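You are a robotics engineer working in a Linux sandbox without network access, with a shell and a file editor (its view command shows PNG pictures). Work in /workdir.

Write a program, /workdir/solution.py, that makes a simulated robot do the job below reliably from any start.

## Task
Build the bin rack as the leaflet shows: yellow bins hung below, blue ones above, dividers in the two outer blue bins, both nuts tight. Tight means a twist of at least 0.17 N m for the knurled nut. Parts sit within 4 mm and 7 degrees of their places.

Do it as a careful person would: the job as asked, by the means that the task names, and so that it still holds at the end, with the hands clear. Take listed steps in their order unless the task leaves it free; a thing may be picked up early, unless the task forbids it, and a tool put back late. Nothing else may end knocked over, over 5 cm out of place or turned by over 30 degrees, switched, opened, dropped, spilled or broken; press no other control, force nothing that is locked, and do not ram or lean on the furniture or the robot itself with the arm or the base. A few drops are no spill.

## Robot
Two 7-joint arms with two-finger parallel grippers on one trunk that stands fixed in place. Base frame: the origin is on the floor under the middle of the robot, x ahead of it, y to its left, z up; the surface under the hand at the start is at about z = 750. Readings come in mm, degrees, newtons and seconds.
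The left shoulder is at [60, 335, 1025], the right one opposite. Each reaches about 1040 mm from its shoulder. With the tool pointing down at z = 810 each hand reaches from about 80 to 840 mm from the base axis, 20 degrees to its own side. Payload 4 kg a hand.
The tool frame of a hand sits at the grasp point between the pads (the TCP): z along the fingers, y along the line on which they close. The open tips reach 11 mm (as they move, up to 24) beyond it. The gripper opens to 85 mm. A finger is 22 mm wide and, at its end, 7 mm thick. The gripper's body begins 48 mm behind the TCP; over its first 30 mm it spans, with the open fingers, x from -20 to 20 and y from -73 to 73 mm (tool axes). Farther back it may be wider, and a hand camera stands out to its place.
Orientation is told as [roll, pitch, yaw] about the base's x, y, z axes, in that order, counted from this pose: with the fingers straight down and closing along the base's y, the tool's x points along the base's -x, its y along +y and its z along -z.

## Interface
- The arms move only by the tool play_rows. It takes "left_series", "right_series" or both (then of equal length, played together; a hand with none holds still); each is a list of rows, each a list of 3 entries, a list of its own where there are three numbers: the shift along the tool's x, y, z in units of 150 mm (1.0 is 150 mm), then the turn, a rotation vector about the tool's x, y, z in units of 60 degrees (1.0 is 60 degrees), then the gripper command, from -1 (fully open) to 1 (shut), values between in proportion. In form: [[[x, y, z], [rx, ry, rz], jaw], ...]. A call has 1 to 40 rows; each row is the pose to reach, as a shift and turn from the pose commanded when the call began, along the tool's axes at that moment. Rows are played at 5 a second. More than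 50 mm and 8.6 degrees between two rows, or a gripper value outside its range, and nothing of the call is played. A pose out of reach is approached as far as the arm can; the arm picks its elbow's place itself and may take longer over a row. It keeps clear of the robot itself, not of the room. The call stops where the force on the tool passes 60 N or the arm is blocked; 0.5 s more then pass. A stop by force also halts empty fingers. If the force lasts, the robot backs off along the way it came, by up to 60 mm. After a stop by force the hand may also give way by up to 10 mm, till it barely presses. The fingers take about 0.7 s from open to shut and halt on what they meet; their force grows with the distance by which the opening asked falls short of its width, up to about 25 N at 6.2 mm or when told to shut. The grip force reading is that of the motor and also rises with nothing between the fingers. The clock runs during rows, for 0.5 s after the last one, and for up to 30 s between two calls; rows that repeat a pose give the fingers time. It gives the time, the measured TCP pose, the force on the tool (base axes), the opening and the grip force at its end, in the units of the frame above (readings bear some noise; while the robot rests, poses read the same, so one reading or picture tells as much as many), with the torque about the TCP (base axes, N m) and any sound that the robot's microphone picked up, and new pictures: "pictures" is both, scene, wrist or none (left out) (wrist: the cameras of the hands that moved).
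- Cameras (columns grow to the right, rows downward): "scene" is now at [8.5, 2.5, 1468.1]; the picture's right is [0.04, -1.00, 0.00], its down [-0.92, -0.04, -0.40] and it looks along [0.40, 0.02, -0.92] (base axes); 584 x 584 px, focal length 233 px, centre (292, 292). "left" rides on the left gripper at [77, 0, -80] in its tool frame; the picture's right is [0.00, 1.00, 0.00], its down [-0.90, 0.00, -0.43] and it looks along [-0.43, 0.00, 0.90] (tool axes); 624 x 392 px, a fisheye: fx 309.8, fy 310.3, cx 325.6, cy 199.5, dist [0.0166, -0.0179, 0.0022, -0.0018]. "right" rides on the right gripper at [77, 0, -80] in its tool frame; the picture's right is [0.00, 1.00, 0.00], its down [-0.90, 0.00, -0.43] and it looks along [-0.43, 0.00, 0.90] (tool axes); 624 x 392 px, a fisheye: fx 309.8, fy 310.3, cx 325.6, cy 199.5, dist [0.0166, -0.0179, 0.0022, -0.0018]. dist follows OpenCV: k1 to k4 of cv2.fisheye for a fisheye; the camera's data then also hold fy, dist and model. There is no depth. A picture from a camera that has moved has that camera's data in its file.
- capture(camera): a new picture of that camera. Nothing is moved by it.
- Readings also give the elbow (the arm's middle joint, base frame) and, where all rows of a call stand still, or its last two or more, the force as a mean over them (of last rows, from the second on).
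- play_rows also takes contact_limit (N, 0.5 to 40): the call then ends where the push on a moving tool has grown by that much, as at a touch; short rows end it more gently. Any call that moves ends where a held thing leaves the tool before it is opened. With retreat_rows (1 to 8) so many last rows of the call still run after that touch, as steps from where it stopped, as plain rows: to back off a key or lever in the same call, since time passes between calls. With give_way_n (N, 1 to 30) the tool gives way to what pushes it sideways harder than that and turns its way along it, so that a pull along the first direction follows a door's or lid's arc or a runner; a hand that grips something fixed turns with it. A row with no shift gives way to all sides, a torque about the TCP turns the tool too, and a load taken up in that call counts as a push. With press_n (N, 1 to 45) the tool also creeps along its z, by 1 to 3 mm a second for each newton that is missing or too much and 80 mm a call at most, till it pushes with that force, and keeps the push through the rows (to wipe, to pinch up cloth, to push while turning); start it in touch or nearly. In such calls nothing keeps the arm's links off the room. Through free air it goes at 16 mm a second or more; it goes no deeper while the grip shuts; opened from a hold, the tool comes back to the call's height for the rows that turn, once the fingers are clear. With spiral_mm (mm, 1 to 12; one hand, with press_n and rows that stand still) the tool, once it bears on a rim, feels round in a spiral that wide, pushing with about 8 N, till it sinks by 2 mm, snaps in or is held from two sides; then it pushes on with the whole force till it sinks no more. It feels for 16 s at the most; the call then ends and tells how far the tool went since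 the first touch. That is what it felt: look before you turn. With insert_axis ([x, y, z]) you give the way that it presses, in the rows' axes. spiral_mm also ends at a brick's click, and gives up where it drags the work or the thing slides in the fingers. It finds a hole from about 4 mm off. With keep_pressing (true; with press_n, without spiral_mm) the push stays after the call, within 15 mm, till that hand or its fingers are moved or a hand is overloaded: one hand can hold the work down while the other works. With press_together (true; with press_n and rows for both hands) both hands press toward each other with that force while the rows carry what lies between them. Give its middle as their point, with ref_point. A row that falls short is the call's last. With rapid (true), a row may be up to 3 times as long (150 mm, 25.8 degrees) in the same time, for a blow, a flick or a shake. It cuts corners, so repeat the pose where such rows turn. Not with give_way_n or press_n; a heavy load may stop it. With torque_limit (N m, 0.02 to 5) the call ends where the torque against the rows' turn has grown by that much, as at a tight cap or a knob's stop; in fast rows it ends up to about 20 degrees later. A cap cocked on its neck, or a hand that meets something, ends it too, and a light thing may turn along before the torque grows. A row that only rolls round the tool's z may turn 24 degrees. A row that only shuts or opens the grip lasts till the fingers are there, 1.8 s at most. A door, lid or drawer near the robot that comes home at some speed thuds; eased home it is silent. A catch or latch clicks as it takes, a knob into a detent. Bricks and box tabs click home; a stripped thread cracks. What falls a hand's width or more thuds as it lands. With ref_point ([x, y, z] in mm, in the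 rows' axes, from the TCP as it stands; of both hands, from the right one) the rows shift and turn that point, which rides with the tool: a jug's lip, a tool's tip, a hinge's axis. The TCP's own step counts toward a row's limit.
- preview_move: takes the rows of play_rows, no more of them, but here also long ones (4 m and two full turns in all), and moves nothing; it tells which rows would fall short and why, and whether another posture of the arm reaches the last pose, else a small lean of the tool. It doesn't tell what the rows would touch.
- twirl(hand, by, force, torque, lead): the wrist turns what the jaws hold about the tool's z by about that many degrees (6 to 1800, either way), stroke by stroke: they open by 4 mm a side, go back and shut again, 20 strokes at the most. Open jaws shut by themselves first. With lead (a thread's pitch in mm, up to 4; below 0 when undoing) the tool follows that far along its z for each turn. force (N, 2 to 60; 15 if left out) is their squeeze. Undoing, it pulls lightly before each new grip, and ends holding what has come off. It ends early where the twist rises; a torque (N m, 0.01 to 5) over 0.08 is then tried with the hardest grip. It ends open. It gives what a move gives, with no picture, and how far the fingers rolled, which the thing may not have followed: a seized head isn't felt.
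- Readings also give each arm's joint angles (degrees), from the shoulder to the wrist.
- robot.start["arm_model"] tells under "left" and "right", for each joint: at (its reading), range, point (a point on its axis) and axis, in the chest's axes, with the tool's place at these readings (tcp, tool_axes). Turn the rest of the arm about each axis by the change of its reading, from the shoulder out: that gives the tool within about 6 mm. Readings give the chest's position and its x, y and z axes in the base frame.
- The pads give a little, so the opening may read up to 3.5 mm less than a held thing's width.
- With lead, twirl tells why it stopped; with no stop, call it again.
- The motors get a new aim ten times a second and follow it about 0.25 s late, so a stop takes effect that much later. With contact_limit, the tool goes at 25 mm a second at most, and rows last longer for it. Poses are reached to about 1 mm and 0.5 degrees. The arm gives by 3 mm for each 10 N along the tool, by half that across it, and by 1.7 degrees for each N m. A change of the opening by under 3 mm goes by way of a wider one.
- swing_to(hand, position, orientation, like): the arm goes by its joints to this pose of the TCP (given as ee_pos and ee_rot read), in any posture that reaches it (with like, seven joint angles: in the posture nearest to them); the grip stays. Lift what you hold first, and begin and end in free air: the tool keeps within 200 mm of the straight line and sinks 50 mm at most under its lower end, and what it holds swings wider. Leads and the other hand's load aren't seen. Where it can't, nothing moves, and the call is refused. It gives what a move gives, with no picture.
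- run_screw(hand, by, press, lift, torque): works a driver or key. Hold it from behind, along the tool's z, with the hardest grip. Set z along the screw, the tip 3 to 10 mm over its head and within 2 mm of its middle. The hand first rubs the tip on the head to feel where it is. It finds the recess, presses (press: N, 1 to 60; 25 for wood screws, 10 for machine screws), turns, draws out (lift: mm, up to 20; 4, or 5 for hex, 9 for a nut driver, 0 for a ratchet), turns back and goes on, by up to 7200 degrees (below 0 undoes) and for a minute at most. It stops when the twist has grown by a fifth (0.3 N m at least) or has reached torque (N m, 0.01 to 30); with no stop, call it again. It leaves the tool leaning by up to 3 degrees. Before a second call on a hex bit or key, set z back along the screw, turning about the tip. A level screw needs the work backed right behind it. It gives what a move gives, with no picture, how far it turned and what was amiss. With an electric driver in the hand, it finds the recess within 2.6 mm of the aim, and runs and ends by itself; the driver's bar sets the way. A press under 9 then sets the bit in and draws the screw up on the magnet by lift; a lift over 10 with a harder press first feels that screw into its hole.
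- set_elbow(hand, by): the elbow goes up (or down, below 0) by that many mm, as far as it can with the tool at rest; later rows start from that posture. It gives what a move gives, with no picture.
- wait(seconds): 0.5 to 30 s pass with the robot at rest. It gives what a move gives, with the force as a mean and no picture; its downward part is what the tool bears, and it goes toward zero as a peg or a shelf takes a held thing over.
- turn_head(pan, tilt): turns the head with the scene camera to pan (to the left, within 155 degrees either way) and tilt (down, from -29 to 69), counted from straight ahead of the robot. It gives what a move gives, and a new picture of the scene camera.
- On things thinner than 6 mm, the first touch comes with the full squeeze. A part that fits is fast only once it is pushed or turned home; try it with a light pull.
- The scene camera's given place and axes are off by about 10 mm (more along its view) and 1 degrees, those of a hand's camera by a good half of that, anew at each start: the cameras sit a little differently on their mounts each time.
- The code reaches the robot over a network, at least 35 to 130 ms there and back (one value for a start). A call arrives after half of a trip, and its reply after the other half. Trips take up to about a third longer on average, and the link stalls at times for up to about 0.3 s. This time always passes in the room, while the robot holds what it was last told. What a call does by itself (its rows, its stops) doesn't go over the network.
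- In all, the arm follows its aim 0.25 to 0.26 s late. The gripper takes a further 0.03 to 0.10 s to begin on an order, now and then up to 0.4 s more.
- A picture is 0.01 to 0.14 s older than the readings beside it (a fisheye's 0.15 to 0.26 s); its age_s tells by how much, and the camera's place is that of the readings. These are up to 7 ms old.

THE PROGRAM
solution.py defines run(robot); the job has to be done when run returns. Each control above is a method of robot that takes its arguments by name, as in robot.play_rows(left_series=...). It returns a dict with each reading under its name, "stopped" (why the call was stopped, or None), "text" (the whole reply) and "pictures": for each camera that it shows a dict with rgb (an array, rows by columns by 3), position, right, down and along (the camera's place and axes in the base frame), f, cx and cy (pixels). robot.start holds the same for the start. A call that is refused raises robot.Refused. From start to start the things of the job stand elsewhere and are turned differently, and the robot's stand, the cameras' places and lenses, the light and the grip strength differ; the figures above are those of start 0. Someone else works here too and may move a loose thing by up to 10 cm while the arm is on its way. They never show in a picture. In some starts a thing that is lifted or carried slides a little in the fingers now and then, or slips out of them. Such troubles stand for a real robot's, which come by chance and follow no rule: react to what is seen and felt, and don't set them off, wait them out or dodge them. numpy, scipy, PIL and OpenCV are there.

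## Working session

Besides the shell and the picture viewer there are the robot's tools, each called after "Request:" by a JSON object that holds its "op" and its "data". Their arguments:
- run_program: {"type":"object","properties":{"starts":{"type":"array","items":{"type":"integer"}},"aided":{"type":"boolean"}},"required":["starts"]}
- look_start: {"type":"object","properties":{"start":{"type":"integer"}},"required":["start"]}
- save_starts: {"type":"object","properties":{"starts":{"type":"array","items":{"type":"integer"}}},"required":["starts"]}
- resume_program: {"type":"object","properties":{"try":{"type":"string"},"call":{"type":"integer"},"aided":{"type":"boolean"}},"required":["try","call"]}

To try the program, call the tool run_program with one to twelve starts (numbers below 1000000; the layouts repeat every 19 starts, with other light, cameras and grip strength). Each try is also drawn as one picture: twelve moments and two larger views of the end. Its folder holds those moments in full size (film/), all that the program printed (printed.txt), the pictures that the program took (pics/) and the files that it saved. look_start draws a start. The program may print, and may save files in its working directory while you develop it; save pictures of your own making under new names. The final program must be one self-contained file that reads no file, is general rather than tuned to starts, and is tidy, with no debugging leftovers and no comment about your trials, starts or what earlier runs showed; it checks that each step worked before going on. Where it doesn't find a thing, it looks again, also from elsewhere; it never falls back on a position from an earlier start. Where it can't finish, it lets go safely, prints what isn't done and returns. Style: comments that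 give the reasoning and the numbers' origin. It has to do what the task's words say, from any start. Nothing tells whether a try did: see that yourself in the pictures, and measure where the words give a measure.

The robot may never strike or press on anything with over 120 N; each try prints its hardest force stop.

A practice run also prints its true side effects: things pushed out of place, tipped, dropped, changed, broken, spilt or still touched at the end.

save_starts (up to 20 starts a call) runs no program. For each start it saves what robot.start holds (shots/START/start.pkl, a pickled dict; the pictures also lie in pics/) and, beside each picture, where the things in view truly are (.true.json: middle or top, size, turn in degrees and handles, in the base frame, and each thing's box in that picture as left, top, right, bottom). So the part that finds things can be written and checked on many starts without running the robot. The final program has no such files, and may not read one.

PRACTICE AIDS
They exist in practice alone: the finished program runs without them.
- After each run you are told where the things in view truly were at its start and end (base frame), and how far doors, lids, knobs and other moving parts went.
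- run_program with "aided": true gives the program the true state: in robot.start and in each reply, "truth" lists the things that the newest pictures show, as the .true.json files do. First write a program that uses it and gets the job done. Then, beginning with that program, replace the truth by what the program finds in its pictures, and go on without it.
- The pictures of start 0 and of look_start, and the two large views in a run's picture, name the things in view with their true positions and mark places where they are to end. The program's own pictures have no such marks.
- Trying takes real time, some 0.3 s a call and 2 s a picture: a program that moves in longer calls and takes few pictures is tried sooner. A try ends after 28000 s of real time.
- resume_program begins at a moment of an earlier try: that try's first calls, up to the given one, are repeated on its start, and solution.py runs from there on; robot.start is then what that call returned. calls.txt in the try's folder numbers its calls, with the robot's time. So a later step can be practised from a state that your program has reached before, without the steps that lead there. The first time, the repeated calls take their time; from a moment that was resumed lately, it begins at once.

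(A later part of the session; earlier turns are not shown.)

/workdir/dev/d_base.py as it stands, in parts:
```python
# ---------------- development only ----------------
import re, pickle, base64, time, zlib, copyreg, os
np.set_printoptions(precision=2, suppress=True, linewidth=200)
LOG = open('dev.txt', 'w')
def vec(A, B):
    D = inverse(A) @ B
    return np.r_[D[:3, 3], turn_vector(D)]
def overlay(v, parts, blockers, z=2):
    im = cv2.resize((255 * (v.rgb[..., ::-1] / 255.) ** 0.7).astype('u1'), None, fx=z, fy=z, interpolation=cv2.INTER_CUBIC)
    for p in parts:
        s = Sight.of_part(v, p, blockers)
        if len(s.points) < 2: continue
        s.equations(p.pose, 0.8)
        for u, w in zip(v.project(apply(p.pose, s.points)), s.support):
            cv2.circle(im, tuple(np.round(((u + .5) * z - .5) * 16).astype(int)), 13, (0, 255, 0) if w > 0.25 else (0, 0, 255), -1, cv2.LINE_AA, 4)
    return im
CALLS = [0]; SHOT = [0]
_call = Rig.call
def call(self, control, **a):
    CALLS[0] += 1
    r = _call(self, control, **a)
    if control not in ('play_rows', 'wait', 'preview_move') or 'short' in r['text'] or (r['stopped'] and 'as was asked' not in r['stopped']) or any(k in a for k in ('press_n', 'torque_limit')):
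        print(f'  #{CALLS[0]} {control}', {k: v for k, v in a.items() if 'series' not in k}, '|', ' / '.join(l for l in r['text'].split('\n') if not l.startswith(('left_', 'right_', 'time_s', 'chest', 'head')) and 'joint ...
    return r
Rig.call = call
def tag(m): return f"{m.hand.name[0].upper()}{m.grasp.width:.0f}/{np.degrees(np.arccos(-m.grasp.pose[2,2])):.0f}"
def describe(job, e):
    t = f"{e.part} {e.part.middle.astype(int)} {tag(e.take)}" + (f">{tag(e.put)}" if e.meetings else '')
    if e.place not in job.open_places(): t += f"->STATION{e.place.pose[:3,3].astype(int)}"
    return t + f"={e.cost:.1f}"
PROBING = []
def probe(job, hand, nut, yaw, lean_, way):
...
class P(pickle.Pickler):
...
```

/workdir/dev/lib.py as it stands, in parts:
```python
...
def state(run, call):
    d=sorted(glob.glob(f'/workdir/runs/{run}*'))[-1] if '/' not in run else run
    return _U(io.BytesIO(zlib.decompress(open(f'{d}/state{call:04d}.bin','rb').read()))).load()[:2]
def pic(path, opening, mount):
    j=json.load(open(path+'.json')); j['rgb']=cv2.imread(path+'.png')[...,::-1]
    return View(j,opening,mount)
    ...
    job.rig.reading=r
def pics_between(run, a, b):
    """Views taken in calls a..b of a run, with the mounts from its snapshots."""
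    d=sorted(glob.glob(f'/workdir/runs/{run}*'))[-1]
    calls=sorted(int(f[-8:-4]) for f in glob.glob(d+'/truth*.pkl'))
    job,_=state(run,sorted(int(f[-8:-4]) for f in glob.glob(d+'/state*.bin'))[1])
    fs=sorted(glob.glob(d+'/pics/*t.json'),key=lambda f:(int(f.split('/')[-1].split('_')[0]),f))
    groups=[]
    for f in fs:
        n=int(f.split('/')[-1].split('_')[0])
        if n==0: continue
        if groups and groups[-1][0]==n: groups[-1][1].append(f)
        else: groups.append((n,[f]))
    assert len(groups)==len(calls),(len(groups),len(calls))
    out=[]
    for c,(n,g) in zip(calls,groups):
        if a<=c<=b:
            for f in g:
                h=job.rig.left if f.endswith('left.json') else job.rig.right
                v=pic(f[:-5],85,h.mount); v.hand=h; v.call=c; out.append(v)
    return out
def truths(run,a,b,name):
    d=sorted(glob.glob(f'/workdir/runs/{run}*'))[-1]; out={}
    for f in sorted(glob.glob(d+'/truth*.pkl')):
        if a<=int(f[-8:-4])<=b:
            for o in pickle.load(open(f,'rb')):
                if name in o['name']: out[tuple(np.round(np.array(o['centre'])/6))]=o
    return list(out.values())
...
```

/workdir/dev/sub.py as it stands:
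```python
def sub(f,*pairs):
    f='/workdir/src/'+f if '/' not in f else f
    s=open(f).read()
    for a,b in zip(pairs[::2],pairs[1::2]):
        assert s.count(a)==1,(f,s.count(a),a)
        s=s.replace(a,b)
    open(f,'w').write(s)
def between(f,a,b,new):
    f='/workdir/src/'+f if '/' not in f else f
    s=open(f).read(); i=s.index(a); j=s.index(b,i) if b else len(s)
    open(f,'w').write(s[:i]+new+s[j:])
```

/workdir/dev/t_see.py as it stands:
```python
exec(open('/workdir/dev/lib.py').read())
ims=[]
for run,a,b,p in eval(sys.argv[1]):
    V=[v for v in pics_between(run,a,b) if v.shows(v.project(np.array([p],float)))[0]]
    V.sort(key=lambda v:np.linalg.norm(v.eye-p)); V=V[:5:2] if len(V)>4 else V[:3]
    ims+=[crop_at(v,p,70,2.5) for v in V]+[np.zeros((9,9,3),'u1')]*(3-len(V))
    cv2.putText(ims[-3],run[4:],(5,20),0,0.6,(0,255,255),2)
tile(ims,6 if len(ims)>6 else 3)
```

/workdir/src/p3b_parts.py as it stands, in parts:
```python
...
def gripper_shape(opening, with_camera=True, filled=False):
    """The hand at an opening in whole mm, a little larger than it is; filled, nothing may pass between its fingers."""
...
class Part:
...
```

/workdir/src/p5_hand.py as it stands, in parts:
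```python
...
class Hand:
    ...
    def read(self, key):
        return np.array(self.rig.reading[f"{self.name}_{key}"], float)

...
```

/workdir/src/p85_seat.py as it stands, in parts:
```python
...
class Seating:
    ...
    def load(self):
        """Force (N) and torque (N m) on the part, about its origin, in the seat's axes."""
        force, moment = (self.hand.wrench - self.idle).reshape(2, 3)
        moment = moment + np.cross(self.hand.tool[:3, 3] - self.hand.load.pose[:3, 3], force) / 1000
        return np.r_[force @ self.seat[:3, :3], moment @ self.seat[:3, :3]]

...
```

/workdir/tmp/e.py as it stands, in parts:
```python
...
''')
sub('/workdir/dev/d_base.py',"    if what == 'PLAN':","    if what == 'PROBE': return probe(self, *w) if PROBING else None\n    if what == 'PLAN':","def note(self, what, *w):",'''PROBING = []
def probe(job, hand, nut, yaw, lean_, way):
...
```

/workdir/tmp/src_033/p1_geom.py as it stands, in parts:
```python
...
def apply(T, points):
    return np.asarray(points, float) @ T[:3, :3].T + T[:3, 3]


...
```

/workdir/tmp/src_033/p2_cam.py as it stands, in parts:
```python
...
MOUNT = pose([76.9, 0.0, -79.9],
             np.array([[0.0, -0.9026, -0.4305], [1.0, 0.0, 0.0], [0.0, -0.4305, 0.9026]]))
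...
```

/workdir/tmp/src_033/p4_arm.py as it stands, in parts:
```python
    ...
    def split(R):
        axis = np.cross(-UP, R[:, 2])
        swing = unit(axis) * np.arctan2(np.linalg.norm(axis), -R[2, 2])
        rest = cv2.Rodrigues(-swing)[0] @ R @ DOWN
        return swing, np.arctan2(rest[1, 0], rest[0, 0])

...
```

```bash
cd /workdir; export OMP_NUM_THREADS=1; python - <<'E'
exec(open('dev/sub.py').read())
between('dev/lib.py','def pics_between','def truths','''import re
def pics_between(run, a, b):
    """Views taken in calls a..b of a run (between the fits noted at those calls), with the mounts from its snapshots."""
    d=sorted(glob.glob(f'/workdir/runs/{run}*'))[-1]
    job,_=state(run,sorted(int(f[-8:-4]) for f in glob.glob(d+'/state*.bin'))[1])
    fs=sorted(glob.glob(d+'/pics/*t.json'),key=lambda f:(int(f.split('/')[-1].split('_')[0]),f))
    J=[json.load(open(f)) for f in fs]; P=np.array([j['position'] for j in J])
    if os.path.exists(d+'/views.txt'):
        out=[]; i=0
        for l in open(d+'/views.txt'):
            c,name,opening,eye,other,ow=eval(l)
            while np.linalg.norm(P[i]-eye)>0.1 or not fs[i].endswith(name+'.json'): i+=1
            if a<=c<=b:
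                h=job.rig.left if name=='left' else job.rig.right
                v=pic(fs[i][:-5],opening,h.mount); v.hand=h; v.call=c; v.bodies=[Part('hand',np.array(other),shape=gripper_shape(ow))]; out.append(v)
        return out
    obs=[(int(m[1]),m[2]) for m in re.finditer(r'#(\\d+) t.* (o\\d+)\\n',open(d+'/dev.txt').read())]
    def newest(o):
        idx=[]
        for name,tool,camera,opening,key in pickle.load(open(f'{d}/{o}.pkl','rb'))['views']:
            idx+=[i for i in np.flatnonzero(np.linalg.norm(P-apply(tool,MOUNT[:3,3]),axis=1)<0.06) if int(cv2.imread(fs[i][:-5]+'.png').sum())==key]
        return max(idx)
    lo=max(newest(o) for c,o in [x for x in obs if x[0]<=a][-4:]); hi=max(newest(o) for c,o in [x for x in obs if x[0]<=b][-8:])
    out=[]
    for f in fs[lo+1:hi+1]:
        h=job.rig.left if f.endswith('left.json') else job.rig.right
        v=pic(f[:-5],85,h.mount); v.hand=h; out.append(v)
    return out
''')
sub('dev/d_base.py','def tag(m):','''_view = Hand.view
VIEWS = open('views.txt', 'w')
def view(self):
    v = _view(self); o = self.rig.other(self)
    print((CALLS[0], self.name, v.opening, apply(v.tool, MOUNT[:3, 3]).round(2).tolist(), o.tool.round(4).tolist(), round(max(o.opening, o.order))), file=VIEWS, flush=True)
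    return v
Hand.view = view
def tag(m):''')
E
grep -n -E '^#(47[3-9]|4[89].|5[0-7].) ' runs/037_start21/dev.txt | grep -E 'INDUCED|SETBACK|PLAN|refit foot' | cut -c1-80
python dev/t_see.py "[('037_start21',473,512,(635,174,791)),('037_start21',545,571,(665,85,818)),('037_start34',565,578,(634,143,767)),('037_start48',641,666,(686,122,889)),('037_start26',290,320,(491,-193,760)),('037_start36',811,827,(776,-35,762))]"
```

```text
435:#473 t1150 INDUCED blue bin [660 86 932] 39/48
436:#473 t1150 SETBACK the blue bin slipped out of the fingers
438:#486 t1180 refit foot [616.3 -19. 749.4] d [0.93 0.16 0.49 0. 0. 0.1 ] 0.48 
439:#486 t1180 refit foot [616.3 -19. 749.4] d [0.02 0. 0.01 0. 0. 0. ] 0.48 see
454:#499 t1230 refit foot [616.3 -19. 749.5] d [-0.03 -0.01 0.11 0. 0. 0.01] 0.4
455:#499 t1230 refit foot [616.3 -19. 749.5] d [-0. -0. -0. 0. 0. 0.] 0.48 seen 
481:#499 t1230 PLAN blue bin [490 283 776] L10/0=0.0
488:#515 t1306 refit foot [616.1 -18.5 748.4] d [0.44 0.15 -1.09 0. 0. 0.12] 0.4
508:#535 t1339 PLAN blue bin [603 358 775] L10/0=0.0
514:#545 t1365 INDUCED blue bin [656 103 959] 33/49
515:#545 t1365 SETBACK the blue bin slipped out of the fingers
517:#558 t1394 refit foot [616.5 -18.9 749.7] d [-0.32 -0.38 1.22 0. 0. -0.04] 0
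518:#558 t1394 refit foot [761.9 129.8 748.9] d [-0.12 0.37 0.49 0. 0. -0.09] 0.
519:#558 t1394 refit foot [841.8 133.5 748.7] d [0.53 -0.4 0.3 0. 0. 0.03] 0.10 
520:#558 t1394 refit foot [752.5 169.6 749.3] d [-0.36 0.72 0.86 0. 0. 0.11] 0.0
521:#558 t1394 refit foot [832.4 171.1 749.4] d [0.87 -0.81 0.94 0. 0. -0.46] 0.
522:#558 t1394 refit foot [780.8 137.3 748.1] d [0.33 -0.57 -0.35 0. 0. 0.16] 0.
523:#558 t1394 refit foot [860.6 139.6 748.1] d [-0.54 0.43 -0.36 0. 0. 0.09] 0.
524:#558 t1394 refit foot [705.3 71.5 748.4] d [-0.08 -0.4 -0.02 0. 0. 0.18] 0.1
525:#558 t1394 refit foot [700.9 151. 748.6] d [-0.25 0.06 0.14 0. 0. 0.03] 0.12
526:#558 t1394 refit foot [616.5 -18.9 749.7] d [-0.01 -0.01 0.03 0. 0. -0. ] 0.
539:#571 t1449 refit foot [616.5 -18.9 749.6] d [-0.02 -0.03 -0.07 0. 0. 0.01] 0
540:#571 t1449 refit foot [616.5 -18.9 749.6] d [0. -0. -0. 0. 0. -0.] 0.48 seen
560:#571 t1449 SETBACK no blue bin is in sight
```

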